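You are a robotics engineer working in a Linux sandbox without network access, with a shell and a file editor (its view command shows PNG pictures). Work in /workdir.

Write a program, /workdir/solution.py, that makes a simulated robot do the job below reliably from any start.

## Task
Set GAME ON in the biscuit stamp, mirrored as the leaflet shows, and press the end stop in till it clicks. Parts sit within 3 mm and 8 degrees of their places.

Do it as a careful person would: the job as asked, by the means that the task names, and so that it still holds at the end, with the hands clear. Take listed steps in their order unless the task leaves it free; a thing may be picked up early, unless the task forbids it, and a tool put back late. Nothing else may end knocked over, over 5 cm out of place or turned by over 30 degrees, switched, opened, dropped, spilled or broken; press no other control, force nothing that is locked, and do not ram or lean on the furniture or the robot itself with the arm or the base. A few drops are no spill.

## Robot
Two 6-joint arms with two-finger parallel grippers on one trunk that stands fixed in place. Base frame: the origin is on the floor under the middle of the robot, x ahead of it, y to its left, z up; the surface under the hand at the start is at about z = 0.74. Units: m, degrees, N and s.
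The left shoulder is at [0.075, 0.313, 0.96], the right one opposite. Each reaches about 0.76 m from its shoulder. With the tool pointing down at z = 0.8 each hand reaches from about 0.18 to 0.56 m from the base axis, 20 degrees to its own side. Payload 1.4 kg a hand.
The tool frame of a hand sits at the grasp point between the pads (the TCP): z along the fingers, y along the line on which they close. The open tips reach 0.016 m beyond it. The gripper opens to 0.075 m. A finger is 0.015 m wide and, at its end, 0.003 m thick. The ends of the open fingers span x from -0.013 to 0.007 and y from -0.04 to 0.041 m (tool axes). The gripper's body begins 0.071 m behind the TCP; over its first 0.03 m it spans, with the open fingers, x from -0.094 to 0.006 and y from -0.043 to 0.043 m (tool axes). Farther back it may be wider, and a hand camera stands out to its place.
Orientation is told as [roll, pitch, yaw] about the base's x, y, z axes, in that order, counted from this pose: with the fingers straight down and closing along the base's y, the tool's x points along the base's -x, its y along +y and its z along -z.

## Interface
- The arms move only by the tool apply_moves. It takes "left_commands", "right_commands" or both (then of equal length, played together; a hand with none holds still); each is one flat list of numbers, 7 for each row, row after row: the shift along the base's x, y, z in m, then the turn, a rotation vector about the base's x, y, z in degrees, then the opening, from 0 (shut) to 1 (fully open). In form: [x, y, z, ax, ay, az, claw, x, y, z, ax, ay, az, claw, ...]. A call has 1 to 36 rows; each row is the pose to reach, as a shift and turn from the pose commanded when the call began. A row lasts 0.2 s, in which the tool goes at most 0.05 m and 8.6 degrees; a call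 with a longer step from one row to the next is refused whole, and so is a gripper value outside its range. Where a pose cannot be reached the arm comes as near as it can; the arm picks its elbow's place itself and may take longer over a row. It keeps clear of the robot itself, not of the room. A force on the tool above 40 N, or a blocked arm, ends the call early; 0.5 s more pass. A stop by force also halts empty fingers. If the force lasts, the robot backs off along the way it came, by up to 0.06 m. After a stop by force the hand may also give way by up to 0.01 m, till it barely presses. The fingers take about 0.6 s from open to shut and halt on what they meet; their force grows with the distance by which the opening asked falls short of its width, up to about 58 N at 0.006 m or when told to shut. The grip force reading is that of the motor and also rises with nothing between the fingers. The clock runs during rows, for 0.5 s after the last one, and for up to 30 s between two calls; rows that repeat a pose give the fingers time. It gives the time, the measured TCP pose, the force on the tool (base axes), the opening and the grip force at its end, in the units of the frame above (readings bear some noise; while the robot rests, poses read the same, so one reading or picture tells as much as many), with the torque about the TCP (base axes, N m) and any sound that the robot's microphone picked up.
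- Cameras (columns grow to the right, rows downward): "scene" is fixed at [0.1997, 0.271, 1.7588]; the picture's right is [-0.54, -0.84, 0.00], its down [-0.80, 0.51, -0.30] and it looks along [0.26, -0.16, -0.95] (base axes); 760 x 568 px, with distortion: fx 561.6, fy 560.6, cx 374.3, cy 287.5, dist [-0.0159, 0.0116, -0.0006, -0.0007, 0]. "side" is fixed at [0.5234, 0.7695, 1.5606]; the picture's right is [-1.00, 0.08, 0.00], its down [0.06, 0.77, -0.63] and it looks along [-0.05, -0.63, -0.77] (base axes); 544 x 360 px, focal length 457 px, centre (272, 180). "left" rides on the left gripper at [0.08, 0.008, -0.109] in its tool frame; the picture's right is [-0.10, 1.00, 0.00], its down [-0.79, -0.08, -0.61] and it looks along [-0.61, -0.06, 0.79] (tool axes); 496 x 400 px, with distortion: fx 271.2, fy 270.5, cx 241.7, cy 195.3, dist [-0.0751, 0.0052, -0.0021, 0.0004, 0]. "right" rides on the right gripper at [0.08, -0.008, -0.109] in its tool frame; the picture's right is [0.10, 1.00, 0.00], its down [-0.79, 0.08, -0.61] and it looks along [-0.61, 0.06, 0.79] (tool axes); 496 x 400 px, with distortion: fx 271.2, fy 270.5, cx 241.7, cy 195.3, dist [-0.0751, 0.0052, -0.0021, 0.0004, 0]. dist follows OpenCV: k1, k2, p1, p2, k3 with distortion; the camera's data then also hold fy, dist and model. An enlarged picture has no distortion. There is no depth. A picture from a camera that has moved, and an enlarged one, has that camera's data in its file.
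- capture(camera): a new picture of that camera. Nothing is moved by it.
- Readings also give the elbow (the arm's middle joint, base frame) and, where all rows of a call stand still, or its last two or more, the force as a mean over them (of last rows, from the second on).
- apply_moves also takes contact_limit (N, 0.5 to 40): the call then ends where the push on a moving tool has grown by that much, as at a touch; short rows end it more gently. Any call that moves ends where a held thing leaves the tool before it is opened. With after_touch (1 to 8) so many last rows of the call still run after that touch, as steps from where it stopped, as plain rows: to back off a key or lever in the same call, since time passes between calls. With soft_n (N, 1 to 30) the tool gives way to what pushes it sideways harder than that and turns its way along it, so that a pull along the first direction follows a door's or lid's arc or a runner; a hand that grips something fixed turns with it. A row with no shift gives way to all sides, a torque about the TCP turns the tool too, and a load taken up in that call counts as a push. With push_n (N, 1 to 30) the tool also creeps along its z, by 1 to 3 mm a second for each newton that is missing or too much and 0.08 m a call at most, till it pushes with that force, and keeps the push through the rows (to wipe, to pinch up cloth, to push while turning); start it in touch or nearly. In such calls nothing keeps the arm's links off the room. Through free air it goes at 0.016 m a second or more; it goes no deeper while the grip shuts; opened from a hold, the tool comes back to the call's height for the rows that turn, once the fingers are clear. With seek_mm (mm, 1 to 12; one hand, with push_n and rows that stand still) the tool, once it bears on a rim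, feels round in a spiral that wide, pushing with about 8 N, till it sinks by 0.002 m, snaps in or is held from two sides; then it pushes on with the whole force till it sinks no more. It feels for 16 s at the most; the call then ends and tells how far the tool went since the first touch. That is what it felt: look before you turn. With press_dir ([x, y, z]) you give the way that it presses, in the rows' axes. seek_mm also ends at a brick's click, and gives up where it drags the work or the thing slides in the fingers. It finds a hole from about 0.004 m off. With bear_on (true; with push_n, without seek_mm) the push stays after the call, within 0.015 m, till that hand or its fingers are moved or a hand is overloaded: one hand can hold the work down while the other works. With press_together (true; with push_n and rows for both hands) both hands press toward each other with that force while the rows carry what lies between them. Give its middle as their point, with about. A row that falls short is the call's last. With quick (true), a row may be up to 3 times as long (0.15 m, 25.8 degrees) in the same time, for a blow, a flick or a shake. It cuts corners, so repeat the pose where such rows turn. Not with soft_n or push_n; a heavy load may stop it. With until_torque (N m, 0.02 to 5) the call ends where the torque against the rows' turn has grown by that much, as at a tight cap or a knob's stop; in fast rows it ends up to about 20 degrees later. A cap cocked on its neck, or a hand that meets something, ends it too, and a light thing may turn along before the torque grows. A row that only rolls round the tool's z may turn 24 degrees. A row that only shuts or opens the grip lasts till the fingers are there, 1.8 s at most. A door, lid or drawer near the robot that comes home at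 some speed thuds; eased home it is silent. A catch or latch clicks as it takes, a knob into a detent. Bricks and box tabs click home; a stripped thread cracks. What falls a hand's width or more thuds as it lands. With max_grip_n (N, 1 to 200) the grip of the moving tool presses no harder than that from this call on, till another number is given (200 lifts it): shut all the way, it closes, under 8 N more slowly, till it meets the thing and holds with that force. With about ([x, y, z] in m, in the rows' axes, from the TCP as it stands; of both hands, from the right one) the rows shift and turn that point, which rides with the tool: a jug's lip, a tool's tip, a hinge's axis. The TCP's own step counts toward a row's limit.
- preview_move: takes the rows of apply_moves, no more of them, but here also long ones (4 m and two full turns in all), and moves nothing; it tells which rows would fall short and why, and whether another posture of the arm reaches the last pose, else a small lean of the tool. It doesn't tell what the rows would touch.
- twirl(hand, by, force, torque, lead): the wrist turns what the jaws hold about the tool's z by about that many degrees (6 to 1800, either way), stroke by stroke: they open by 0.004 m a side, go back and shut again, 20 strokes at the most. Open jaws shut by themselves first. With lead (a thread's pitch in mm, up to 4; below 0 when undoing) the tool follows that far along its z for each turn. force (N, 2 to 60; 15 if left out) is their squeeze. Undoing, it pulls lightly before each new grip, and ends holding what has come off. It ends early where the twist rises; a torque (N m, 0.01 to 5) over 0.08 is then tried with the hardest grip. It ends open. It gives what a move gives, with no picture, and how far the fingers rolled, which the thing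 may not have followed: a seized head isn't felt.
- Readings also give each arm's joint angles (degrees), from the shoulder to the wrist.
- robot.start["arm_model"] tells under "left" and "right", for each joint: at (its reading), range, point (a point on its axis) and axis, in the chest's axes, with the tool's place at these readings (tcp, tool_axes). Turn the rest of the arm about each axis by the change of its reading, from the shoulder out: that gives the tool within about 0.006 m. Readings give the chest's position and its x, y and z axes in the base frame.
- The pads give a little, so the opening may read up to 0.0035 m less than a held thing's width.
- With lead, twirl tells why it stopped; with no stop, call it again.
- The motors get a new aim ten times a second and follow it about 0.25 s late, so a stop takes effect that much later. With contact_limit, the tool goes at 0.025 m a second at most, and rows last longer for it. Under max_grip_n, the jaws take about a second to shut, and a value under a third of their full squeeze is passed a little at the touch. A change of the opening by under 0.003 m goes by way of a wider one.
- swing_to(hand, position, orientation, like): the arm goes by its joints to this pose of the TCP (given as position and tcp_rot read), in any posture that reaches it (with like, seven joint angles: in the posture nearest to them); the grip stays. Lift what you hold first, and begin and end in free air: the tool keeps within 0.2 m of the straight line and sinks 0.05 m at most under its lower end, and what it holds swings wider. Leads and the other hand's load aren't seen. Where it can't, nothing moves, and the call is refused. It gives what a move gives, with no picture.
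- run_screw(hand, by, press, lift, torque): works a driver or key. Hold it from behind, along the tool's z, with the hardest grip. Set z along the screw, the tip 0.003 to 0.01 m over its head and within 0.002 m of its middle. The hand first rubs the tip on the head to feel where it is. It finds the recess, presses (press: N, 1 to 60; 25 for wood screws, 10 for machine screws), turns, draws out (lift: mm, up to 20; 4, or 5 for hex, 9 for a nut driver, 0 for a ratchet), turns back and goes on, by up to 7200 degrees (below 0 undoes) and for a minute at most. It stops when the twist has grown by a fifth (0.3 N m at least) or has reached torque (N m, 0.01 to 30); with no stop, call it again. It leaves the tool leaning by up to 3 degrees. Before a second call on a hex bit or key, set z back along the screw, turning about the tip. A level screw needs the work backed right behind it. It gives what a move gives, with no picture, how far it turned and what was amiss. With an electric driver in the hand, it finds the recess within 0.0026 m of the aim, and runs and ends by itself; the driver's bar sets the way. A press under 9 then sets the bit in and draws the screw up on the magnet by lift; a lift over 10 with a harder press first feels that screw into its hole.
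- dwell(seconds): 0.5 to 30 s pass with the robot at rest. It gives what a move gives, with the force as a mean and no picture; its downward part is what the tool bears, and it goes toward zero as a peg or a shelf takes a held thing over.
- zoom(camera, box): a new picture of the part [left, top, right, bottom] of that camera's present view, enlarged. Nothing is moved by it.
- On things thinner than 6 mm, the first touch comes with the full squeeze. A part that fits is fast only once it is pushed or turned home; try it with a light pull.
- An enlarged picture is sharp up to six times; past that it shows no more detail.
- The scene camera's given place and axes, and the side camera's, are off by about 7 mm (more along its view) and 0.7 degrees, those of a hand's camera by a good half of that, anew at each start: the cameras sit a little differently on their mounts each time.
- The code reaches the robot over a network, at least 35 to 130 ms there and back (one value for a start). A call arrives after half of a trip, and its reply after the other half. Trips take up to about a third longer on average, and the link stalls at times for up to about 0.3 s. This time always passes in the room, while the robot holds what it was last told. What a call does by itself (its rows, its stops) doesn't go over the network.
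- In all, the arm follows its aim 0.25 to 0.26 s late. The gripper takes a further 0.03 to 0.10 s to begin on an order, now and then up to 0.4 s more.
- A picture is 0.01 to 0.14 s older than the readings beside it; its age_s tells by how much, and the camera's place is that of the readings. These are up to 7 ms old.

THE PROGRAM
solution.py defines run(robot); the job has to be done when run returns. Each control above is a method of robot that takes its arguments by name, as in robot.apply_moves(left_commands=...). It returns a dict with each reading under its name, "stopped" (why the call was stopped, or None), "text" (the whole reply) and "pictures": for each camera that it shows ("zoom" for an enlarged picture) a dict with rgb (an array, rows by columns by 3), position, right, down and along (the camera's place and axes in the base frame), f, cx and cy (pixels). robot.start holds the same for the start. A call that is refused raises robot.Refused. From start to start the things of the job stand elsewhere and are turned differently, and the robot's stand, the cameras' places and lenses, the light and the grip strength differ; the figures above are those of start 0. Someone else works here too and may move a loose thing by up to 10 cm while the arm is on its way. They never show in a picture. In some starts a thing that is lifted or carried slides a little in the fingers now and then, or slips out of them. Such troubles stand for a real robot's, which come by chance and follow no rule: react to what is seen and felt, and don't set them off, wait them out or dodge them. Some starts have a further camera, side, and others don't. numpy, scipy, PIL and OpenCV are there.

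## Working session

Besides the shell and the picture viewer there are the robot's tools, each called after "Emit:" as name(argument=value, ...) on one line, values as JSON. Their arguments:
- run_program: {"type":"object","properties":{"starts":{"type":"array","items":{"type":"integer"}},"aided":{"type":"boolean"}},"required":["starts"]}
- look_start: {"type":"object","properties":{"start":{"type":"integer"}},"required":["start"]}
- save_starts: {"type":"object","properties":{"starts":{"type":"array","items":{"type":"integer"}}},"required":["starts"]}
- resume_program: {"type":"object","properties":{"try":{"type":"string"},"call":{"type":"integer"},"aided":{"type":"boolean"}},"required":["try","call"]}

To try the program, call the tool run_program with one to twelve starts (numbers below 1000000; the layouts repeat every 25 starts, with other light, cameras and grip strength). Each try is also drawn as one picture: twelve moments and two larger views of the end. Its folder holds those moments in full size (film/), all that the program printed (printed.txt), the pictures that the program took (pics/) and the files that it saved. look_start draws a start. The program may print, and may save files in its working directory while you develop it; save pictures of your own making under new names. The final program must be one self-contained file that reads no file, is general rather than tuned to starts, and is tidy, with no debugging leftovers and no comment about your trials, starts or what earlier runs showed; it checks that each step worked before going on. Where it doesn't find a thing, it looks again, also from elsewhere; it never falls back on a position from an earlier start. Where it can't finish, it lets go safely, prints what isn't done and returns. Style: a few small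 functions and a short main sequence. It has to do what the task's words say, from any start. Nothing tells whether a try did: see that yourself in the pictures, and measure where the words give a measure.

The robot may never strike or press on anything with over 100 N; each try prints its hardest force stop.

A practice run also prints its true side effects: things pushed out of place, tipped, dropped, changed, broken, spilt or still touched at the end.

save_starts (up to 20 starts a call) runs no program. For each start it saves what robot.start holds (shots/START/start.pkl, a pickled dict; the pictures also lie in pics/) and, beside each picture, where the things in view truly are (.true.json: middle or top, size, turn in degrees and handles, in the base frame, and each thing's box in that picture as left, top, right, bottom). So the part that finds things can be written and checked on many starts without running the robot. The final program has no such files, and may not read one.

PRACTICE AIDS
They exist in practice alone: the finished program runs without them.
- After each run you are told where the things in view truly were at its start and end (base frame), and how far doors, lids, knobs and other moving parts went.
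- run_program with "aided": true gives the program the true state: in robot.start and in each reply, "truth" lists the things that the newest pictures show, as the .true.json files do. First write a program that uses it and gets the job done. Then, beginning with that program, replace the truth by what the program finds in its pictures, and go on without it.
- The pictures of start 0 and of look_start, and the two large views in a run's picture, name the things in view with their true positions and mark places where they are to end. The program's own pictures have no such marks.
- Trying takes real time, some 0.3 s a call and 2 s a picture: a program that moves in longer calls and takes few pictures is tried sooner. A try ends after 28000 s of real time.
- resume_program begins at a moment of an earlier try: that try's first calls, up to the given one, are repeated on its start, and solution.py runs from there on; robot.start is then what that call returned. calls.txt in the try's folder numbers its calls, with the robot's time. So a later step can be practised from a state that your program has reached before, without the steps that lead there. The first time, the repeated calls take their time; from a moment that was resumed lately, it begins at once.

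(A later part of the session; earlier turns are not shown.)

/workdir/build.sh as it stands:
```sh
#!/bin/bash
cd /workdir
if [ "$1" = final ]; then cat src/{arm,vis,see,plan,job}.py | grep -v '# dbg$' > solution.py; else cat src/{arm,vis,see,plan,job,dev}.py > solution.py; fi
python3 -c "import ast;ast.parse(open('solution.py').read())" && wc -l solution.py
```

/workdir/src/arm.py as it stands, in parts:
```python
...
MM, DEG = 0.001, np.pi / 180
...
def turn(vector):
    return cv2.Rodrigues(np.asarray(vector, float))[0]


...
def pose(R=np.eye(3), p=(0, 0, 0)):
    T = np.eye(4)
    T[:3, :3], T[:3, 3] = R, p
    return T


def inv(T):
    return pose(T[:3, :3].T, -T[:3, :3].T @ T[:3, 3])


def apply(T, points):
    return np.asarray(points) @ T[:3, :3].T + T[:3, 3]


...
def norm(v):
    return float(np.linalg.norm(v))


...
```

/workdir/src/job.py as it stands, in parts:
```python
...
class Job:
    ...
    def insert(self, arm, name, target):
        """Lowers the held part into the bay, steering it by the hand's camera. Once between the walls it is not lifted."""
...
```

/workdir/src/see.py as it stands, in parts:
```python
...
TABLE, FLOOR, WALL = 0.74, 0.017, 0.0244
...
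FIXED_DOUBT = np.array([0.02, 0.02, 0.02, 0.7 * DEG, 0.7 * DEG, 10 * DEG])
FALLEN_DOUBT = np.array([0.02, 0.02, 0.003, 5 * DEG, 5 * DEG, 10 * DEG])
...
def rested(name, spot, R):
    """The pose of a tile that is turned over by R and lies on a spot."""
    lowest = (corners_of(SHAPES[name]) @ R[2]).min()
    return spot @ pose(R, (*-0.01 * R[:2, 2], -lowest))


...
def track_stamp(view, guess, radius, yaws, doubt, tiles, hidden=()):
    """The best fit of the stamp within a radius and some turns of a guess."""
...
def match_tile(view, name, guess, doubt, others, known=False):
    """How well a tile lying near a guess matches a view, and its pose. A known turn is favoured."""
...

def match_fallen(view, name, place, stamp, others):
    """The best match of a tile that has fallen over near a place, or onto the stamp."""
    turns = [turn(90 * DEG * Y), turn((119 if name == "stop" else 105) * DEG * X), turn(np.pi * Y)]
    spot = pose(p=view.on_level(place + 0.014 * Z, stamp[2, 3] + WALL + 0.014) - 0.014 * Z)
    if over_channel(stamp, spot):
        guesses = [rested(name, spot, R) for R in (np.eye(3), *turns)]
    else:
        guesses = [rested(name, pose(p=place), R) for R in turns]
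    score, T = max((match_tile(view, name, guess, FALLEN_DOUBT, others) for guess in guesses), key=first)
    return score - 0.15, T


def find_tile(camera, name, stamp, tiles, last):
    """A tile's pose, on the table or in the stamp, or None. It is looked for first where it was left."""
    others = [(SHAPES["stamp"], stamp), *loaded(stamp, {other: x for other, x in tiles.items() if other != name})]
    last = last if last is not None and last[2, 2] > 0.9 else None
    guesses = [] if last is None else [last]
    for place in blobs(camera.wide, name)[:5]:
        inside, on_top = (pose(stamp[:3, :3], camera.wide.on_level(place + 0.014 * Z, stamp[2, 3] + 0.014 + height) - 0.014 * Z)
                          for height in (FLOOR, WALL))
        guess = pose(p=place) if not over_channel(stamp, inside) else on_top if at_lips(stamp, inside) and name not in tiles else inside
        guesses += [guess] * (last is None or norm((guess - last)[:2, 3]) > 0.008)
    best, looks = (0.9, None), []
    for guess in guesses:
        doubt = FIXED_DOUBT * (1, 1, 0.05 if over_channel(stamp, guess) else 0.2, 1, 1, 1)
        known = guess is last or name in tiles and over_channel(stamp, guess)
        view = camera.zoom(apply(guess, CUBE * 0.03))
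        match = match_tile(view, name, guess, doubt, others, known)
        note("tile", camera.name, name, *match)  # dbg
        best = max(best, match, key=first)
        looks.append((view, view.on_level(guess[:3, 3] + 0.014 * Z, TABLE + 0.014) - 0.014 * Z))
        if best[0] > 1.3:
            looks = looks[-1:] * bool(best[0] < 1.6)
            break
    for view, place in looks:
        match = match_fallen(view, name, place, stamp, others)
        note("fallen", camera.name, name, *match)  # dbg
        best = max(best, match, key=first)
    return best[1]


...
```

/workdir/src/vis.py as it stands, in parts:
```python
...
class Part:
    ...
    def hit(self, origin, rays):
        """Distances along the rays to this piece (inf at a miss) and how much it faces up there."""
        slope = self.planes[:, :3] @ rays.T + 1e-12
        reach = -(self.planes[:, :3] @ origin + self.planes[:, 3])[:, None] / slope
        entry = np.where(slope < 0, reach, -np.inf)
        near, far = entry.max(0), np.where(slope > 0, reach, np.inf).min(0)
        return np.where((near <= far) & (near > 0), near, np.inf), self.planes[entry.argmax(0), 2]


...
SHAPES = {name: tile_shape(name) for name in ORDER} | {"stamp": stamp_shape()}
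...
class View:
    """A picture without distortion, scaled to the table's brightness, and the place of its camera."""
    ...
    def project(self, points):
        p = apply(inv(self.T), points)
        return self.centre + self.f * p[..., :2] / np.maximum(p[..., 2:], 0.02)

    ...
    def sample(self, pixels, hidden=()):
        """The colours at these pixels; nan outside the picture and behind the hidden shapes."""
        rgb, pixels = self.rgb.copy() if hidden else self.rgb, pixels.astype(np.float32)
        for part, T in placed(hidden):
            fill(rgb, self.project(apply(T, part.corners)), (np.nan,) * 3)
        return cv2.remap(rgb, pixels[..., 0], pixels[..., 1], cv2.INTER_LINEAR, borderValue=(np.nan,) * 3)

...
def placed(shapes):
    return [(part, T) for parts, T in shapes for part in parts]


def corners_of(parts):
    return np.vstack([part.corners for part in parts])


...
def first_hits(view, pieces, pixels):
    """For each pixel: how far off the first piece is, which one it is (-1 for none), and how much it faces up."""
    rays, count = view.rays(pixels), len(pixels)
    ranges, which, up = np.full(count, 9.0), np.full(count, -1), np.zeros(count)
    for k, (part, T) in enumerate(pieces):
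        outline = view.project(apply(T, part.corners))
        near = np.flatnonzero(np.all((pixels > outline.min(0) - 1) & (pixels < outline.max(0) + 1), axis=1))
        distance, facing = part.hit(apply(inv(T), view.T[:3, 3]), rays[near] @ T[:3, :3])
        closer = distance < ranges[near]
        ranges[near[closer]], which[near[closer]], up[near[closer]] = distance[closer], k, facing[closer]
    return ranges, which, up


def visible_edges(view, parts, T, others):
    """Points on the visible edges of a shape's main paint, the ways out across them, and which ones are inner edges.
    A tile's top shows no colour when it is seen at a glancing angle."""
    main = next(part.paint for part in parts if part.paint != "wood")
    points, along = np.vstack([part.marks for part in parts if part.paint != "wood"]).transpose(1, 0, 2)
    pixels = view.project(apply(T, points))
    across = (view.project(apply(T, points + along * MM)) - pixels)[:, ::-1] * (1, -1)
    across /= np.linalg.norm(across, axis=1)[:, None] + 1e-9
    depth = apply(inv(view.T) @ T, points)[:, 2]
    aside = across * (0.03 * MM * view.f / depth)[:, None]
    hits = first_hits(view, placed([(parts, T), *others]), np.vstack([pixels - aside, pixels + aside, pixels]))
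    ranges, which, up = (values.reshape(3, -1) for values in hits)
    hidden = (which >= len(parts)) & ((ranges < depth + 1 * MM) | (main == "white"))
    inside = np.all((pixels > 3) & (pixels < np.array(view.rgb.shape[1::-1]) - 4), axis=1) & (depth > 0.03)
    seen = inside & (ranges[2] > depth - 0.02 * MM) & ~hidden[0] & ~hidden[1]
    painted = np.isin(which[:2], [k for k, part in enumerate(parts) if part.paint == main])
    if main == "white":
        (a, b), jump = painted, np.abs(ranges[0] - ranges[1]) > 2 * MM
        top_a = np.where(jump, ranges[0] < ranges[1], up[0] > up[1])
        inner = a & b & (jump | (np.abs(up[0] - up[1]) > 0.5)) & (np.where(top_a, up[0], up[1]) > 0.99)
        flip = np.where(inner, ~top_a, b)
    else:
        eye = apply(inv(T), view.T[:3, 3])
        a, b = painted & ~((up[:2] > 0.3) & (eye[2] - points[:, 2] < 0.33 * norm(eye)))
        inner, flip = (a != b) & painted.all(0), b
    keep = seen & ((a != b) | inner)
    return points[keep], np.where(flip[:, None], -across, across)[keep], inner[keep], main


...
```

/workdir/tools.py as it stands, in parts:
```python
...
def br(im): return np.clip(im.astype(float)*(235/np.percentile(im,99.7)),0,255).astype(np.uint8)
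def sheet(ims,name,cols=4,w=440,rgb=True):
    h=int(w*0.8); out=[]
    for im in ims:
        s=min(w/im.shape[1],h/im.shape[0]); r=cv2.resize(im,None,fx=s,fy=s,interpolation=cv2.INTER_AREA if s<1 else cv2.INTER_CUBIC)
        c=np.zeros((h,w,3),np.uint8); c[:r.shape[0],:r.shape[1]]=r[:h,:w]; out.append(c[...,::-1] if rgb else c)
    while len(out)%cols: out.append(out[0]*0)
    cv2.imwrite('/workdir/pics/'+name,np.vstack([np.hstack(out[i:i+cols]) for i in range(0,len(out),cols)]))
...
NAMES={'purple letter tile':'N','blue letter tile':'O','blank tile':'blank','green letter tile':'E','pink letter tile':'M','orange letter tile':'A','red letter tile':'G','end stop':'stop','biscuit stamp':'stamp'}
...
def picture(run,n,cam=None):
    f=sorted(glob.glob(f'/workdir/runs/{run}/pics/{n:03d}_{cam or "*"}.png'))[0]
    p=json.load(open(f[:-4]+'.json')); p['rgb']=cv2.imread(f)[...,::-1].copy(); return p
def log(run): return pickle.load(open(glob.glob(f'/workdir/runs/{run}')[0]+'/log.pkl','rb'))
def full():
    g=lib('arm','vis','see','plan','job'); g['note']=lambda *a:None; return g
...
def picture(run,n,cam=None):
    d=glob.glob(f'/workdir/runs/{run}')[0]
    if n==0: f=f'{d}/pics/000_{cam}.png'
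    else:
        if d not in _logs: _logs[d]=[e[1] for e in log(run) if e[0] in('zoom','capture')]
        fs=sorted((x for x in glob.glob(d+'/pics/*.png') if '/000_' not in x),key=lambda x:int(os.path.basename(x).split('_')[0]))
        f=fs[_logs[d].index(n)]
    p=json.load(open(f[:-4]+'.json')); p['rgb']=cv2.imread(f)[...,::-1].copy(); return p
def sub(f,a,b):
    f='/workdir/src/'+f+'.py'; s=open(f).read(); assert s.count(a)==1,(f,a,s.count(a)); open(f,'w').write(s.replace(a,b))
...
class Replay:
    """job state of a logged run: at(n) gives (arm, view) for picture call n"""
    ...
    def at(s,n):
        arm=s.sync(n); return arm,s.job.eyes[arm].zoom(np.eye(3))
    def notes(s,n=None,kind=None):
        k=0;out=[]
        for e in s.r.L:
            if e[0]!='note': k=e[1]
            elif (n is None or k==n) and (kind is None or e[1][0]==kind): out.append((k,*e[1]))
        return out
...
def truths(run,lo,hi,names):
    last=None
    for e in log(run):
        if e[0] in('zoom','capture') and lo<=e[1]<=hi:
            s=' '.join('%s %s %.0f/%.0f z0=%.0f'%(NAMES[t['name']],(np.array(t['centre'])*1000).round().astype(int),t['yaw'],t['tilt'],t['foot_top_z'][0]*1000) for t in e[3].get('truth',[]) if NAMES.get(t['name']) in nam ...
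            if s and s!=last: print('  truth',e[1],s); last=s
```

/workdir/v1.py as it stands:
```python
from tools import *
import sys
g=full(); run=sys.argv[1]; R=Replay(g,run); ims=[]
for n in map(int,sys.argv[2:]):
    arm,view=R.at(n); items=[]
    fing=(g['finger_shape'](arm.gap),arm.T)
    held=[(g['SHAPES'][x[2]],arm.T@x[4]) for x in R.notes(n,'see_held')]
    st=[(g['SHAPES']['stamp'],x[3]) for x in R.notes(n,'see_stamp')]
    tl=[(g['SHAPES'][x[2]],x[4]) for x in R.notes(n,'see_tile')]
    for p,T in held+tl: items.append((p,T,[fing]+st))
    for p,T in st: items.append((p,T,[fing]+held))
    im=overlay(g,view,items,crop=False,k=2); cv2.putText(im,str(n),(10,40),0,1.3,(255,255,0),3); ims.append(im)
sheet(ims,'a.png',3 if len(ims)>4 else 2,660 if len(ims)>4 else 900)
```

View /workdir/pics/a.png

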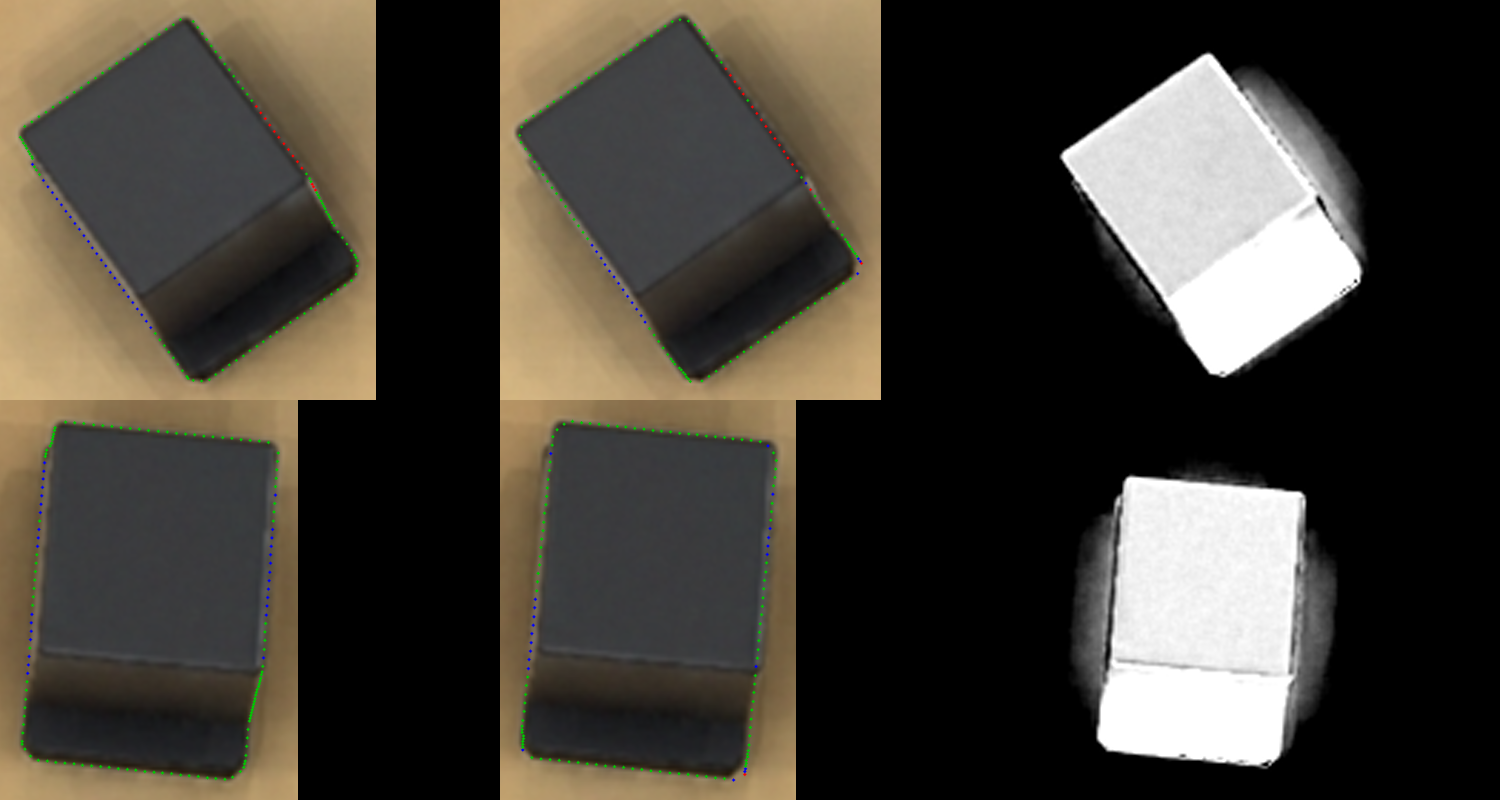

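```bash
cd /workdir && ls runs | sed 's/_start.*//' | uniq -c | tr '\n' ' '; cat > /tmp/a.py <<'E'
import sys; sys.path.insert(0,'/workdir')
from tools import *
for d in sorted(glob.glob('/workdir/runs/*')):
    run=os.path.basename(d)
    if not os.path.exists(d+'/log.pkl'): continue
    try: L=log(run)
    except Exception as e: continue
    last={}
    for e in L:
        if e[0]=='zoom' and e[2]['camera'] in('scene','side'):
            for t in e[3].get('truth',[]):
                nm=NAMES.get(t['name'])
                if nm and nm!='stamp' and t['tilt']>40:
                    key=(round(t['centre'][0],2),round(t['tilt']/10))
                    if last.get(nm)!=key: print(run,e[1],nm,(np.array(t['centre'])*1000).round(),round(t['tilt'])); last[nm]=key
E
OMP_NUM_THREADS=1 python3 /tmp/a.py
```

```text
      1 002       3 003       1 004       1 005       1 006       6 007       2 008       2 009       4 010       4 011      12 012       1 013      12 014       1 015       6 016      12 017 Traceback (most recent call last):
  File "/tmp/a.py", line 10, in <module>
    if e[0]=='zoom' and e[2]['camera'] in('scene','side'):
       ~^^^
KeyError: 0
```

```bash
cd /workdir && sed -i "s/    last={}/    last={}\n    if not isinstance(L,list) or not isinstance(L[0],tuple): continue/" /tmp/a.py && OMP_NUM_THREADS=1 python3 /tmp/a.py
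```

```text
010_start25 157 blank [215. 312. 909.] 49
010_start25 193 blank [216. 312. 908.] 46
010_start30 523 A [440. -62. 768.] 90
011_start25 745 stop [ 211. -314.  909.] 43
015_start50 13 G [464. -23. 750.] 90
015_start50 13 stop [478.  13. 752.] 119
016_start75 258 stop [286. -98. 768.] 108
016_start75 259 stop [ 303. -122.  749.] 180
016_start75 282 stop [364. -10. 752.] 119
017_start82 272 blank [408.  -2. 753.] 105
```

```bash
cd /workdir && cp -r src src_017 2>/dev/null; cat > sh.py <<'E'
from tools import *
import sys
g=full(); globals().update(g)
def shading(view, parts, T):
    outline = view.project(apply(T, corners_of(parts)))
    pixels = np.stack(np.meshgrid(*np.linspace(outline.min(0), outline.max(0), 50).T), -1).reshape(-1, 2)
    rays=view.rays(pixels); best=np.full(len(pixels),9.); face=np.full(len(pixels),-1)
    for k,part in enumerate(parts):
        o=apply(inv(T),view.T[:3,3]); r=rays@T[:3,:3]
        slope = part.planes[:, :3] @ r.T + 1e-12
        reach = -(part.planes[:, :3] @ o + part.planes[:, 3])[:, None] / slope
        entry = np.where(slope < 0, reach, -np.inf)
        near, far = entry.max(0), np.where(slope > 0, reach, np.inf).min(0)
        d=np.where((near <= far) & (near > 0), near, np.inf); c=d<best; best[c]=d[c]; face[c]=(entry.argmax(0)+100*k)[c]
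    inside=cv2.erode((face>=0).reshape(50,50).astype(np.uint8),np.ones((5,5)),borderValue=0).ravel()>0
    rgb=np.log(view.sample(pixels[None])[0]+0.04)[inside]; face=face[inside]
    tot=np.abs(rgb-np.median(rgb,axis=0)).sum()
    w=sum(np.abs(rgb[face==f]-np.median(rgb[face==f],axis=0)).sum() for f in set(face))
    return 1-w/tot
for run in sys.argv[1:]:
    R=Replay(g,run); L=R.r.L; seen=set()
    truth={}
    for e in L:
        if e[0]=='zoom':
            truth[e[1]]={NAMES.get(t['name']):t for t in e[3].get('truth',[])}
    for n,_,cam,name,score,up in R.notes(None,'tile'):
        if cam!='scene' or name not in('blank','stop','G'): continue
        t=truth[n].get(name)
        if t is None or norm(np.array(t['centre'][:2])-up[:2,3])>0.035 or t['centre'][2]>0.76: continue
        if name=='G' and t['tilt']<40: continue
        key=(name,round(t['centre'][0],2),round(t['tilt']/10))
        if key in seen: continue
        seen.add(key)
        cap=[e[1] for e in L if e[0]=='capture' and e[1]<n][-1]
        sv=[x for x in R.notes(None,'survey') if x[0]>=n]
        if not sv: continue
        stamp=sv[0][3]
        wide=View(picture(run,cap)); view=View(picture(run,n),None,wide)
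        zs=[x[0] for x in R.notes(None,'stamp') if x[0]<n][-1]
        v0=View(picture(run,zs),None,wide); s,T=track_stamp(v0,stamp,0.012,np.arange(-6,7,1.5)*DEG,FIXED_DOUBT,{})
        view.T[:3,3]+=stamp[:3,3]-T[:3,3]
        place=pose(p=(*up[:2,3],TABLE))
        out=[match_tile(view,name,place,FIXED_DOUBT*(1,1,.2,1,1,1),[])]
        for Rr in [turn(90 * DEG * Y), turn((119 if name == "stop" else 105) * DEG * X), turn(np.pi * Y)]:
            out.append(match_tile(view,name,rested(name,place,Rr),FALLEN_DOUBT,[]))
        print(run,n,name,round(t['tilt']),' | '.join('%.2f %.2f'%(s,shading(view,SHAPES[name],T)) for s,T in out),flush=True)
E
(OMP_NUM_THREADS=1 python3 sh.py 017_start82 016_start75 015_start50 017_start7{5,6,7,8,9} > /tmp/s1.txt 2>&1 & OMP_NUM_THREADS=1 python3 sh.py 017_start8{0,1,3,4,5,6} 014_start5{0,1,2} > /tmp/s2.txt 2>&1; wait); cat /tmp/s1.txt /tmp/s2.txt
```

```text
017_start82 150 blank 0 1.33 0.68 | 1.05 0.59 | 1.50 0.00 | 1.57 0.06
017_start82 192 blank 0 1.38 0.58 | 1.06 0.56 | 1.65 0.00 | 1.66 0.02
017_start82 275 blank 105 0.83 0.37 | 0.80 0.15 | 1.30 0.27 | 0.80 0.13
017_start82 685 stop 0 1.94 0.59 | 0.87 0.11 | 1.61 0.00 | 1.46 0.05
016_start75 11 stop 0 1.77 0.54 | 0.65 0.21 | 1.09 0.15 | 1.34 0.10
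016_start75 283 stop 119 1.18 0.35 | 1.16 0.14 | 1.71 0.45 | 1.15 0.04
Traceback (most recent call last):
  File "/workdir/sh.py", line 21, in <module>
    R=Replay(g,run); L=R.r.L; seen=set()
  File "/workdir/tools.py", line 52, in __init__
    s.g=g; s.r=Fake(run); s.job=g['Job'](s.r); n=0
                                ~~~~~~~~^^^^^
  File "lib", line 919, in __init__
  File "lib", line 608, in __init__
KeyError: 'left'
017_start80 151 blank 0 1.30 0.58 | 0.89 0.41 | 1.13 0.00 | 1.31 0.00
017_start80 565 stop 0 1.73 0.52 | 0.81 0.16 | 1.44 0.02 | 1.28 0.03
017_start81 155 blank 0 1.68 0.75 | 0.99 0.41 | 1.13 0.03 | 1.24 0.06
017_start81 488 stop 0 1.60 0.67 | 0.70 0.13 | 1.21 0.54 | 1.34 0.00
017_start83 165 blank 0 1.03 0.65 | 0.84 0.55 | 0.94 0.01 | 1.00 0.00
017_start83 552 stop 0 1.87 0.46 | 0.89 0.28 | 1.48 0.09 | 1.66 0.00
017_start84 151 blank 0 1.71 0.66 | 1.09 0.28 | 1.06 0.06 | 1.28 0.11
017_start84 513 stop 0 1.66 0.63 | 0.71 0.28 | 1.30 0.13 | 1.55 0.03
017_start85 183 blank 0 1.82 0.68 | 1.15 0.01 | 1.15 0.21 | 1.31 0.15
017_start85 550 stop 0 1.94 0.67 | 0.73 0.07 | 1.14 0.02 | 1.29 0.19
017_start86 168 blank 0 1.40 0.66 | 0.78 0.47 | 0.83 0.29 | 0.87 0.00
017_start86 600 stop 0 1.93 0.63 | 0.84 0.40 | 1.46 0.31 | 1.60 0.00
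014_start50 207 blank 0 1.75 0.63 | 0.84 0.52 | 1.06 0.12 | 1.27 0.11
014_start50 230 blank 0 1.36 0.57 | 0.92 0.21 | 1.02 0.05 | 1.21 0.09
014_start50 675 stop 0 1.95 0.54 | 0.68 0.10 | 1.37 0.15 | 1.71 0.00
014_start50 721 stop 0 1.88 0.60 | 1.24 0.04 | 1.23 0.04 | 1.44 0.01
014_start50 754 stop 0 1.94 0.52 | 0.98 0.13 | 1.44 0.07 | 1.69 0.01
014_start51 157 blank 0 1.15 0.67 | 0.72 0.40 | 0.93 0.01 | 1.27 0.15
014_start51 493 stop 0 1.67 0.57 | 0.74 0.23 | 1.17 0.02 | 1.33 0.04
014_start51 521 stop 0 1.92 0.53 | 1.01 0.50 | 1.46 0.02 | 1.85 0.00
014_start52 160 blank 0 1.64 0.62 | 0.97 0.01 | 1.13 0.05 | 1.04 0.06
014_start52 536 stop 0 1.94 0.42 | 0.79 0.23 | 1.48 0.02 | 1.83 0.01
014_start52 563 stop 0 1.97 0.52 | 0.68 0.08 | 1.60 0.04 | 1.75 0.00
```

```bash
cd /workdir && cat > /tmp/e.py <<'E'
import sys; sys.path.insert(0,'/workdir')
from tools import *
sub('vis','''(inf at a miss) and how much it faces up there."""''','''(inf at a miss) and the way it faces there."""''')
sub('vis','self.planes[entry.argmax(0), 2]','self.planes[entry.argmax(0), :3]')
sub('vis','''which one it is (-1 for none), and how much it faces up."""''','''which one it is (-1 for none), and the way it faces."""''')
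sub('vis','ranges, which, up = np.full(count, 9.0), np.full(count, -1), np.zeros(count)','ranges, which, faces = np.full(count, 9.0), np.full(count, -1), np.zeros((count, 3))')
sub('vis','''which[near[closer]], up[near[closer]] = distance[closer], k, facing[closer]
    return ranges, which, up
''','''which[near[closer]], faces[near[closer]] = distance[closer], k, facing[closer]
    return ranges, which, faces


def shading(view, parts, T):
    """From 0 to 1, how well a shape's faces account for the light and dark within its outline."""
    outline = view.project(apply(T, corners_of(parts)))
    pixels = np.stack(np.meshgrid(*np.linspace(outline.min(0), outline.max(0), 50).T), -1)
    _, which, faces = first_hits(view, placed([(parts, T)]), pixels.reshape(-1, 2))
    inside = cv2.erode((which >= 0).reshape(50, 50).astype(np.uint8), np.ones((5, 5)), borderValue=0).ravel() > 0
    logs = np.log(np.nan_to_num(view.sample(pixels)).reshape(-1, 3) + 0.04)
    labels = which + faces @ (0.1, 0.2, 0.4)
    spread = lambda chosen: np.abs(logs[chosen] - np.median(logs[chosen], axis=0)).sum() + 1e-9
    return 1 - sum(spread(inside & (labels == label)) for label in set(labels[inside])) / spread(inside)
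''')
sub('vis','''    hits = first_hits(view, placed([(parts, T), *others]), np.vstack([pixels - aside, pixels + aside, pixels]))
    ranges, which, up = (values.reshape(3, -1) for values in hits)
''','''    ranges, which, faces = first_hits(view, placed([(parts, T), *others]), np.vstack([pixels - aside, pixels + aside, pixels]))
    ranges, which, up = (values.reshape(3, -1) for values in (ranges, which, faces[:, 2]))
''')
sub('see','''def match_fallen(view, name, place, stamp, others):
    """The best match of a tile that has fallen over near a place, or onto the stamp."""
''','''def match_fallen(view, name, place, upright, stamp, others):
    """The best match of a tile that has fallen over near a place, or onto the stamp.
    It counts for less where the upright pose accounts better for the shading."""
''')
sub('see','''    score, T = max((match_tile(view, name, guess, FALLEN_DOUBT, others) for guess in guesses), key=first)
    return score - 0.15, T
''','''    matches = [match_tile(view, name, guess, FALLEN_DOUBT, others) for guess in guesses]
    lack = lambda T: max(shading(view, SHAPES[name], upright) - shading(view, SHAPES[name], T), 0)
    return max(((score - 0.15 - 0.7 * lack(T), T) for score, T in matches), key=first)
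''')
sub('see','''TABLE + 0.014) - 0.014 * Z))
        if best''','''TABLE + 0.014) - 0.014 * Z, match[1]))
        if best''')
sub('see','''    for view, place in looks:
        match = match_fallen(view, name, place, stamp, others)''','''    for view, place, upright in looks:
        match = match_fallen(view, name, place, upright, stamp, others)''')
E
python3 /tmp/e.py; cat > /tmp/a.py <<'E'
import sys; sys.path.insert(0,'/workdir')
from tools import *
g=full(); globals().update(g)
for run,ns in (('017_start82',(150,192,275)),('016_start75',range(255,290))):
    R=Replay(g,run); L=R.r.L
    for n,_,cam,name,score,up in R.notes(None,'tile'):
        if n not in ns: continue
        sv=[x for x in R.notes(None,'survey') if x[0]>=n]; stamp=sv[0][3]
        cap=[e[1] for e in L if e[0]=='capture' and e[1]<n][-1]
        if cam=='scene':
            wide=View(picture(run,cap)); view=View(picture(run,n),None,wide)
            zs=[x[0] for x in R.notes(None,'stamp') if x[0]<n][-1]
            v0=View(picture(run,zs),None,wide); s,T=track_stamp(v0,stamp,0.012,np.arange(-6,7,1.5)*DEG,FIXED_DOUBT,{})
            view.T[:3,3]+=stamp[:3,3]-T[:3,3]
        elif cam=='side': continue
        else: view=R.at(n)[1]
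        s,T=match_fallen(view,name,np.array([*up[:2,3],TABLE]),up,stamp,[(SHAPES['stamp'],stamp)])
        print(run,n,cam,name,(up[:3,3]*1000).round(),round(score,2),round(s,2),round(np.degrees(np.arccos(T[2,2]))),round(shading(view,SHAPES[name],up),2),round(shading(view,SHAPES[name],T),2))
E
OMP_NUM_THREADS=1 python3 /tmp/a.py
```

```text
017_start82 150 scene blank [626. 146. 738.] 1.29 0.99 177 0.68 0.06
017_start82 192 scene blank [349.   9. 739.] 1.38 1.12 176 0.58 0.02
017_start82 275 scene blank [412. -11. 740.] 0.85 1.08 105 0.38 0.27
016_start75 257 scene stop [338. -32. 740.] 0.4 0.25 90 0.15 0.34
016_start75 258 scene stop [710. 212. 740.] 0.4 0.38 118 0.07 0.03
016_start75 259 scene stop [738.  36. 740.] 0.4 0.26 116 0.06 0.32
016_start75 283 scene stop [355. -16. 741.] 1.18 1.56 121 0.35 0.45
016_start75 284 scene stop [710. 212. 740.] 0.4 0.37 118 0.07 0.03
016_start75 285 scene stop [738.  36. 740.] 0.4 0.27 116 0.06 0.28
```

```bash
cd /workdir && python3 lg.py 016_start75 240 300 stamp tile fallen survey plan SETBACK gap | cut -c1-170; python3 lg.py 017_start80 SETBACK;  python3 lg.py 017_start84 SETBACK; python3 lg.py 017_start85 SETBACK
```

```text
241 tile right stop 0.40 <338.0 -32.0 740.0|0.0 -0.0 -128.0>
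242 tile right stop 0.69 <458.4 -105.5 740.0|-0.1 -0.0 -3.2>
243 tile right stop 0.54 <463.2 -67.8 740.1|-0.0 -0.0 87.5>
243 fallen right stop 0.25 <340.0 -20.0 752.0|0.0 90.0 0.0>
243 fallen right stop 0.55 <455.2 -108.2 758.0|-179.9 0.4 86.2>
243 fallen right stop 0.53 <448.1 -71.2 751.8|84.8 84.8 86.2>
246 tile right stop 0.40 <338.0 -32.0 740.0|0.0 -0.0 -128.0>
247 tile right stop 0.72 <561.3 -157.4 740.0|-0.0 -0.0 -3.0>
248 tile right stop 0.52 <566.0 -119.1 740.2|-0.0 -0.0 87.4>
248 fallen right stop 0.25 <340.0 -20.0 752.0|0.0 90.0 0.0>
248 fallen right stop 0.61 <549.3 -156.7 751.9|-26.5 89.4 -29.5>
248 fallen right stop 0.55 <550.8 -122.5 751.4|51.8 83.5 53.0>
251 tile right stop 0.40 <338.0 -32.0 740.0|0.0 -0.0 -128.0>
252 tile right stop 0.80 <559.3 -338.9 740.5|-0.0 0.2 86.8>
253 tile right stop 0.59 <561.1 -299.2 740.0|-0.0 -0.0 88.1>
253 fallen right stop 0.25 <340.0 -20.0 752.0|0.0 90.0 0.0>
253 fallen right stop 0.70 <549.9 -338.3 756.0|118.9 -0.5 88.0>
253 fallen right stop 0.57 <545.5 -302.8 751.2|43.8 82.3 45.9>
254 SETBACK stop it or the stamp was not found
256 stamp scene [0.91] [0.44]
257 tile scene stop 0.40 <338.0 -32.0 740.0|0.0 -0.0 -128.0>
258 tile scene stop 0.40 <710.0 212.0 740.0|0.0 -0.0 0.0>
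259 tile scene stop 0.40 <738.0 36.0 740.0|0.0 -0.0 0.0>
259 fallen scene stop 0.25 <340.0 -20.0 752.0|0.0 90.0 0.0>
259 fallen scene stop 0.41 <702.4 213.0 756.0|118.1 -3.6 4.5>
259 fallen scene stop 0.27 <733.4 30.3 752.0|-125.0 86.9 -98.2>
261 stamp side [0.42] [-0.25]
262 stamp side [0.43] [-0.24]
263 tile side stop 0.40 <338.0 -32.0 740.0|0.0 -0.0 -128.0>
264 tile side stop 1.53 <316.9 -136.0 739.2|0.1 -0.0 20.7>
264 fallen side stop 1.58 <314.2 -128.9 758.1|179.5 1.0 18.2>
264 survey stop <541.8 65.3 740.0|-1.2 -0.4 -96.4> <314.2 -128.9 758.1|179.5 1.0 18.2> [22]
264 plan stop 30.98 right <0.0 8.2 0.4|0.0 30.0 -90.0> 0.00 <350.0 -20.0 740.0|0.0 -0.0 120.0> False
272 gap 23.90 24.00
282 stamp scene [0.91] [0.44]
283 tile scene stop 1.18 <354.6 -16.4 741.2|0.0 -0.5 117.6>
284 tile scene stop 0.40 <710.0 212.0 740.0|0.0 -0.0 0.0>
285 tile scene stop 0.40 <738.0 36.0 740.0|0.0 -0.0 0.0>
285 fallen scene stop 1.57 <347.1 -20.8 757.0|120.8 -1.7 118.0>
285 fallen scene stop 0.41 <702.4 213.0 756.0|118.0 -3.6 4.5>
285 fallen scene stop 0.27 <733.7 30.4 752.0|-125.5 87.4 -97.3>
285 survey stop <541.8 65.3 740.0|-1.1 -0.4 -96.4> <347.1 -20.8 757.0|120.8 -1.7 118.0> [21]
285 plan stop 20.78 left <0.0 14.1 11.3|0.0 80.0 -90.0> 0.00 <410.0 20.0 740.0|0.0 -0.0 0.0> False
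297 gap 24.10 24.00
248 SETBACK E it was not gripped squarely
435 SETBACK A it is not where it was seen
   606 r t=1261 rows=12 cmd=[-11.3 -4.4 -15.1] p=[408.9 -50.4 794.3] F=[1.5 0.5 5.5] gap=0.2  snap
288 SETBACK M it is not where it was seen
383 SETBACK A the stamp is not where it was seen
   555 l t=1181 rows=12 cmd=[-17.6 6.0 -21.4] p=[485.0 25.9 795.8] F=[0.2 0.2 7.1] gap=0.0  snap
87 SETBACK O something may have been moved
   590 l t=1193 rows=6 cmd=[3.3 -3.6 11.3] p=[309.8 32.3 798.3] F=[-0.8 0.3 0.7] gap=0.0  snap
```

```bash
cd /workdir && cat > /tmp/a.py <<'E'
import sys; sys.path.insert(0,'/workdir')
from tools import *
g=full(); globals().update(g)
run='016_start75'
R=Replay(g,run); L=R.r.L
n,_,cam,name,score,up=R.notes(264,'tile')[0]
fa=R.notes(264,'fallen')[0][-1]
wide=View(picture(run,260)); view=View(picture(run,n),None,wide)
sv=[x for x in R.notes(None,'survey') if x[0]>=n]; stamp=sv[0][3]
s0,up=match_tile(view,name,up,FIXED_DOUBT*(1,1,.2,1,1,1),[])
s,T=match_fallen(view,name,np.array([*up[:2,3],TABLE]),up,stamp,[(SHAPES['stamp'],stamp)])
print(s0,s,round(np.degrees(np.arccos(T[2,2]))),round(shading(view,SHAPES[name],up),2),round(shading(view,SHAPES[name],T),2))
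sheet([picture(run,255)['rgb'],br(picture(run,264)['rgb'])],'a.png',2,760)
E
OMP_NUM_THREADS=1 python3 /tmp/a.py;  python3 lg.py 017_start84 372 392 | cut -c1-170; python3 lg.py 017_start80 236 250 | cut -c1-170;
```

```text
1.5285847207140995 1.569458444850877 179 0.76 0.81
372 gap 21.30 22.00
374 see_held A 0.80 <10.7 0.0 23.5|179.9 34.5 -0.1> [0.3 0.0 -1.2 -0.1 -0.5 -0.1]
376 see_stamp 0.84 <494.7 121.1 748.6|2.0 2.1 -89.1>
378 see_stamp 0.85 <496.0 117.2 751.2|2.1 2.6 -89.2>
378 see_held A 0.51 <10.7 0.0 23.5|179.9 34.5 -0.1> [0.0 -0.0 0.0 0.0 0.0 0.0]
378 miss [-2.0 -1.9 12.6 -0.5 -1.0 0.3] 16.11
383 see_stamp 0.40 <496.5 117.7 752.3|2.3 3.2 -89.3>
383 SETBACK A the stamp is not where it was seen
387 stamp scene [0.95] [0.24]
387 survey A <496.0 112.5 740.0|-0.3 -0.1 -88.2> <0.0 0.0 0.0|0.0 -0.0 0.0> [22]
387 off A [69.8 -495.7 -759.5 0.3 -0.2 88.2]
387 plan A 3.12 right <4.5 0.0 25.4|-180.0 34.5 -0.1> 0.00 <498.3 41.4 760.6|-0.3 -0.1 -88.2> True
390 see_stamp 0.93 <494.2 121.4 748.0|1.7 1.9 -88.9>
392 see_stamp 0.83 <496.0 117.2 751.2|2.1 2.6 -89.3>
392 see_held A 0.50 <10.7 0.0 23.5|179.9 34.5 -0.1> [0.0 0.0 0.0 0.0 0.0 0.0]
392 miss [-2.6 -1.7 12.1 -0.8 -1.1 0.3] 15.63
237 see_tile E 0.56 <654.8 1.1 759.4|4.2 1.4 -152.6> <28.1 1.2 24.1|143.3 44.5 -46.1> 0.36
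241 see_tile E 0.73 <653.1 -0.3 760.1|4.9 1.4 -154.0> <30.6 -1.4 29.5|147.2 46.3 -43.0> 0.86
247 closing <16.8 1.0 22.8|141.1 44.8 -46.6> <15.6 -0.0 21.2|144.5 45.2 -45.2>
248 gap 0.00 22.00
248 SETBACK E it was not gripped squarely
```

View /workdir/pics/a.png

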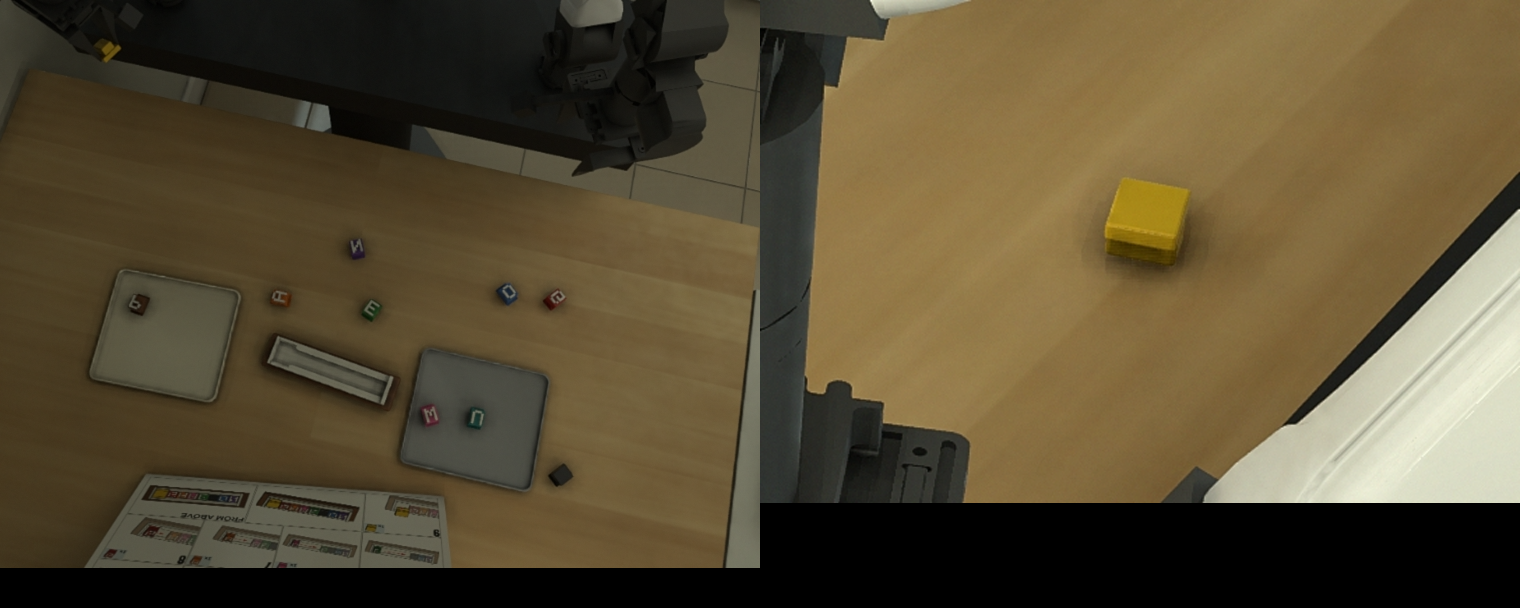

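```bash
cd /workdir && python3 lg.py 017_start80 222 275 moves | cut -c1-170; python3 -c "
from tools import *
truths('017_start80',220,300,['E'])"; python3 v1.py 017_start80 234 237 241
```

```text
   222 r t=438 rows=25 cmd=[-116.8 -108.0 30.6] p=[212.8 -323.0 926.7] F=[2.2 -0.4 1.0] gap=0.1  
224 stamp scene [0.97] [-0.08]
225 tile scene blank 1.69 <522.8 -63.2 757.0|0.6 0.1 176.8>
225 survey blank <488.6 -60.9 740.0|0.5 0.1 176.5> <522.8 -63.2 757.0|0.6 0.1 176.8> [15]
225 off blank [-0.3 0.4 0.0 0.0 -0.0 0.4]
227 stamp scene [0.97] [-0.07]
228 tile scene E 1.64 <668.7 9.7 739.4|0.2 -0.2 -154.8>
228 survey E <488.6 -60.9 740.0|0.5 0.1 176.5> <668.7 9.7 739.4|0.2 -0.2 -154.8> [13]
228 off E [-161.4 -81.5 -17.1 -0.3 -0.0 28.7]
228 plan E 17.63 left <7.3 -4.2 24.9|180.0 55.0 -30.0> -0.52 <350.0 0.0 740.0|0.0 -0.0 140.0> False
   229 l t=455 rows=36 cmd=[287.2 -203.8 -67.2] p=[492.8 124.0 864.5] F=[-3.5 3.5 0.4] gap=46.5  
   230 l t=460 rows=23 cmd=[156.2 -116.8 -48.6] p=[659.6 6.6 827.0] F=[-3.2 1.7 2.0] gap=46.5  
231 see_tile E 0.75 <663.2 -2.4 754.1|4.0 1.6 -153.8> <57.2 -8.2 45.5|148.8 43.3 -44.4> 0.73
   232 l t=463 rows=7 cmd=[-6.8 -4.8 -28.7] p=[652.7 1.1 792.0] F=[2.2 -1.3 -0.5] gap=46.5  
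233 see_tile E 0.75 <659.6 0.1 755.5|4.7 1.3 -153.8> <27.0 1.0 25.4|146.0 44.9 -44.8> 0.54
   234 l t=465 rows=4 cmd=[0.7 -0.8 22.8] p=[648.2 3.3 791.9] F=[5.9 -3.1 -2.5] gap=46.5  
   235 l t=467 rows=3 cmd=[1.4 -0.8 5.0] p=[648.2 3.2 792.3] F=[5.8 -3.8 -2.4] gap=46.5  
   236 l t=468 rows=3 cmd=[1.3 -0.8 4.6] p=[649.0 2.4 796.0] F=[5.1 -1.4 -2.7] gap=46.5  
237 see_tile E 0.56 <654.8 1.1 759.4|4.2 1.4 -152.6> <28.1 1.2 24.1|143.3 44.5 -46.1> 0.36
   238 l t=470 rows=3 cmd=[-9.2 3.6 -1.8] p=[646.0 1.3 803.7] F=[6.1 -2.7 -2.3] gap=46.5  
   239 l t=471 rows=3 cmd=[-1.2 1.5 -1.5] p=[641.5 5.1 798.2] F=[1.3 -1.0 -2.6] gap=46.5  
   240 l t=472 rows=3 cmd=[5.6 -3.5 6.9] p=[644.4 3.4 801.5] F=[5.6 -2.7 -1.0] gap=46.5  
241 see_tile E 0.73 <653.1 -0.3 760.1|4.9 1.4 -154.0> <30.6 -1.4 29.5|147.2 46.3 -43.0> 0.86
   242 l t=474 rows=4 cmd=[-2.6 -3.2 -9.1] p=[642.5 1.2 793.1] F=[7.2 -3.7 -2.8] gap=46.5  
   243 l t=476 rows=4 cmd=[2.1 7.1 -8.1] p=[642.4 2.8 786.3] F=[6.3 -4.1 -2.2] gap=46.5  
   244 l t=477 rows=3 cmd=[-5.5 2.7 -7.3] p=[641.1 3.1 784.0] F=[4.5 -3.0 -3.2] gap=46.5  
   245 l t=478 rows=3 cmd=[5.5 -3.3 7.4] p=[641.2 3.1 784.4] F=[5.1 -3.3 -2.0] gap=46.5  
   246 l t=480 rows=3 cmd=[-0.1 -1.0 0.1] p=[642.1 2.5 785.9] F=[5.4 -3.4 -2.4] gap=46.5  
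   247 l t=481 rows=3 cmd=[-3.9 2.2 -5.3] p=[641.9 2.2 785.9] F=[4.2 -3.4 -2.8] gap=46.5  
247 closing <16.8 1.0 22.8|141.1 44.8 -46.6> <15.6 -0.0 21.2|144.5 45.2 -45.2>
   248 l t=485 rows=2 cmd=[0.0 0.0 0.0] p=[641.5 2.4 785.4] F=[4.8 -3.3 -2.8] gap=0.0  
248 gap 0.00 22.00
248 SETBACK E it was not gripped squarely
   249 l t=486 rows=5 cmd=[3.7 -1.8 53.4] p=[642.4 2.2 832.4] F=[-0.3 0.1 -1.2] gap=0.0  
   250 l t=494 rows=36 cmd=[-274.5 199.6 40.9] p=[378.6 199.0 893.1] F=[3.2 -1.1 0.0] gap=0.0  
   251 l t=499 rows=22 cmd=[-167.1 117.8 31.1] p=[211.8 322.3 926.2] F=[1.5 1.1 0.7] gap=0.0  
253 stamp scene [0.97] [-0.07]
254 tile scene E 1.77 <683.8 0.6 738.2|0.4 0.0 172.6>
254 survey E <488.6 -60.9 740.0|0.5 0.1 176.5> <683.8 0.6 738.2|0.4 0.0 172.6> [14]
254 off E [-177.0 -73.4 -18.3 -0.2 -0.1 -3.9]
254 plan E 19.09 left <8.5 -0.0 26.6|180.0 55.0 -0.0> 0.00 <370.0 -130.0 740.0|0.0 -0.0 120.0> False
   255 l t=513 rows=36 cmd=[279.7 -193.2 -50.9] p=[478.0 128.4 875.2] F=[-4.2 2.5 -0.2] gap=35.9  
   256 l t=519 rows=28 cmd=[181.7 -138.3 -48.9] p=[670.7 -9.1 836.2] F=[-8.4 4.6 -0.3] gap=35.9  
257 see_tile E 0.78 <679.4 -13.3 754.9|2.7 3.3 173.1> <61.6 -2.4 53.9|-178.2 51.9 -0.6> 0.89
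   258 l t=523 rows=9 cmd=[-1.4 -1.3 -37.1] p=[666.1 -8.8 786.2] F=[4.7 -2.3 -0.1] gap=35.9  
259 see_tile E 1.00 <673.3 -8.9 756.9|3.0 3.2 173.2> <20.7 1.8 21.9|-179.5 53.9 -0.6> 0.32
   260 l t=525 rows=4 cmd=[0.6 3.6 25.9] p=[663.7 -7.5 798.4] F=[7.4 -3.4 -2.3] gap=35.9  
261 see_tile E 0.99 <674.0 -9.2 758.7|3.2 3.0 173.5> <28.2 1.6 29.8|-179.7 55.2 0.1> 0.71
   262 l t=527 rows=3 cmd=[-0.2 1.8 -6.9] p=[661.3 -5.6 786.7] F=[6.4 -3.9 -1.5] gap=35.9  
   263 l t=528 rows=3 cmd=[2.9 -1.1 3.9] p=[662.9 -5.9 788.9] F=[3.3 -2.0 -2.2] gap=35.9  
   264 l t=530 rows=4 cmd=[2.4 3.4 -5.7] p=[664.7 -7.6 786.7] F=[5.5 -4.1 -1.8] gap=35.9  
   265 l t=531 rows=3 cmd=[-7.4 4.2 -10.1] p=[663.1 -5.4 783.0] F=[5.3 -3.3 -2.8] gap=35.9  
   266 l t=532 rows=3 cmd=[-0.2 -1.1 0.1] p=[661.8 -4.8 781.4] F=[4.2 -3.1 -1.3] gap=35.9  
   267 l t=533 rows=3 cmd=[5.8 -3.3 7.9] p=[661.9 -5.3 781.8] F=[5.5 -2.3 -1.7] gap=35.9  
   268 l t=535 rows=3 cmd=[1.1 -0.6 1.6] p=[664.4 -6.4 784.8] F=[4.0 -3.6 -2.4] gap=35.9  
268 closing <17.8 0.8 21.5|176.2 57.3 -2.5> <15.6 0.0 21.2|180.0 55.0 -0.0>
   269 l t=537 rows=2 cmd=[0.0 0.0 0.0] p=[664.4 -6.9 785.0] F=[5.4 -4.0 -0.2] gap=21.4  
269 gap 21.40 22.00
   270 l t=538 rows=6 cmd=[-3.9 -3.0 57.3] p=[661.6 -8.1 834.9] F=[0.3 0.4 -1.6] gap=21.4  
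271 see_held E 0.48 <16.3 0.1 21.8|180.0 55.1 0.1> [-0.6 0.1 -0.4 -0.0 0.1 0.1]
   272 l t=545 rows=27 cmd=[-314.8 -130.1 -24.2] p=[356.8 -142.6 830.4] F=[1.9 -3.7 -1.3] gap=21.4  
   273 l t=547 rows=6 cmd=[-2.0 1.5 -61.9] p=[353.4 -139.5 785.2] F=[-0.4 0.4 1.7] gap=21.4  
   274 l t=549 rows=7 cmd=[11.9 -2.4 -8.7] p=[360.4 -144.5 782.9] F=[-3.3 4.7 6.0] gap=21.4  
   275 l t=551 rows=3 cmd=[2.1 -4.0 14.5] p=[361.1 -145.2 784.1] F=[-2.4 1.1 1.6] gap=21.4  
  truth 223 E [659  12 750] -155/0 z0=740
  truth 252 E [674   3 750] 172/0 z0=740
  truth 271 E [671  -1 800] 171/1 z0=789
  truth 280 E [ 372 -134  750] 118/0 z0=740
  truth 292 E [ 372 -134  802] 118/0 z0=792
  truth 294 E [410 -53 823] 175/2 z0=812
  truth 296 E [409 -53 790] 176/1 z0=779
  truth 299 E [408 -54 778] 177/1 z0=767Traceback (most recent call last):
  File "/workdir/v1.py", line 5, in <module>
    arm,view=R.at(n); items=[]
             ~~~~^^^
  File "/workdir/tools.py", line 63, in at
    arm=s.sync(n); return arm,s.job.eyes[arm].zoom(np.eye(3))
  File "/workdir/tools.py", line 60, in sync
    s.r.n=n; cam=[e for e in s.r.L if e[0] in('zoom','capture') and e[1]==n][0][2]['camera']
                 ~~~~~~~~~~~~~~~~~~~~~~~~~~~~~~~~~~~~~~~~~~~~~~~~~~~~~~~~~~~^^^
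IndexError: list index out of range
```

```bash
cd /workdir && ./build.sh && rm -rf src_old && cp -r src src_old
```

```text
1372 solution.py
```

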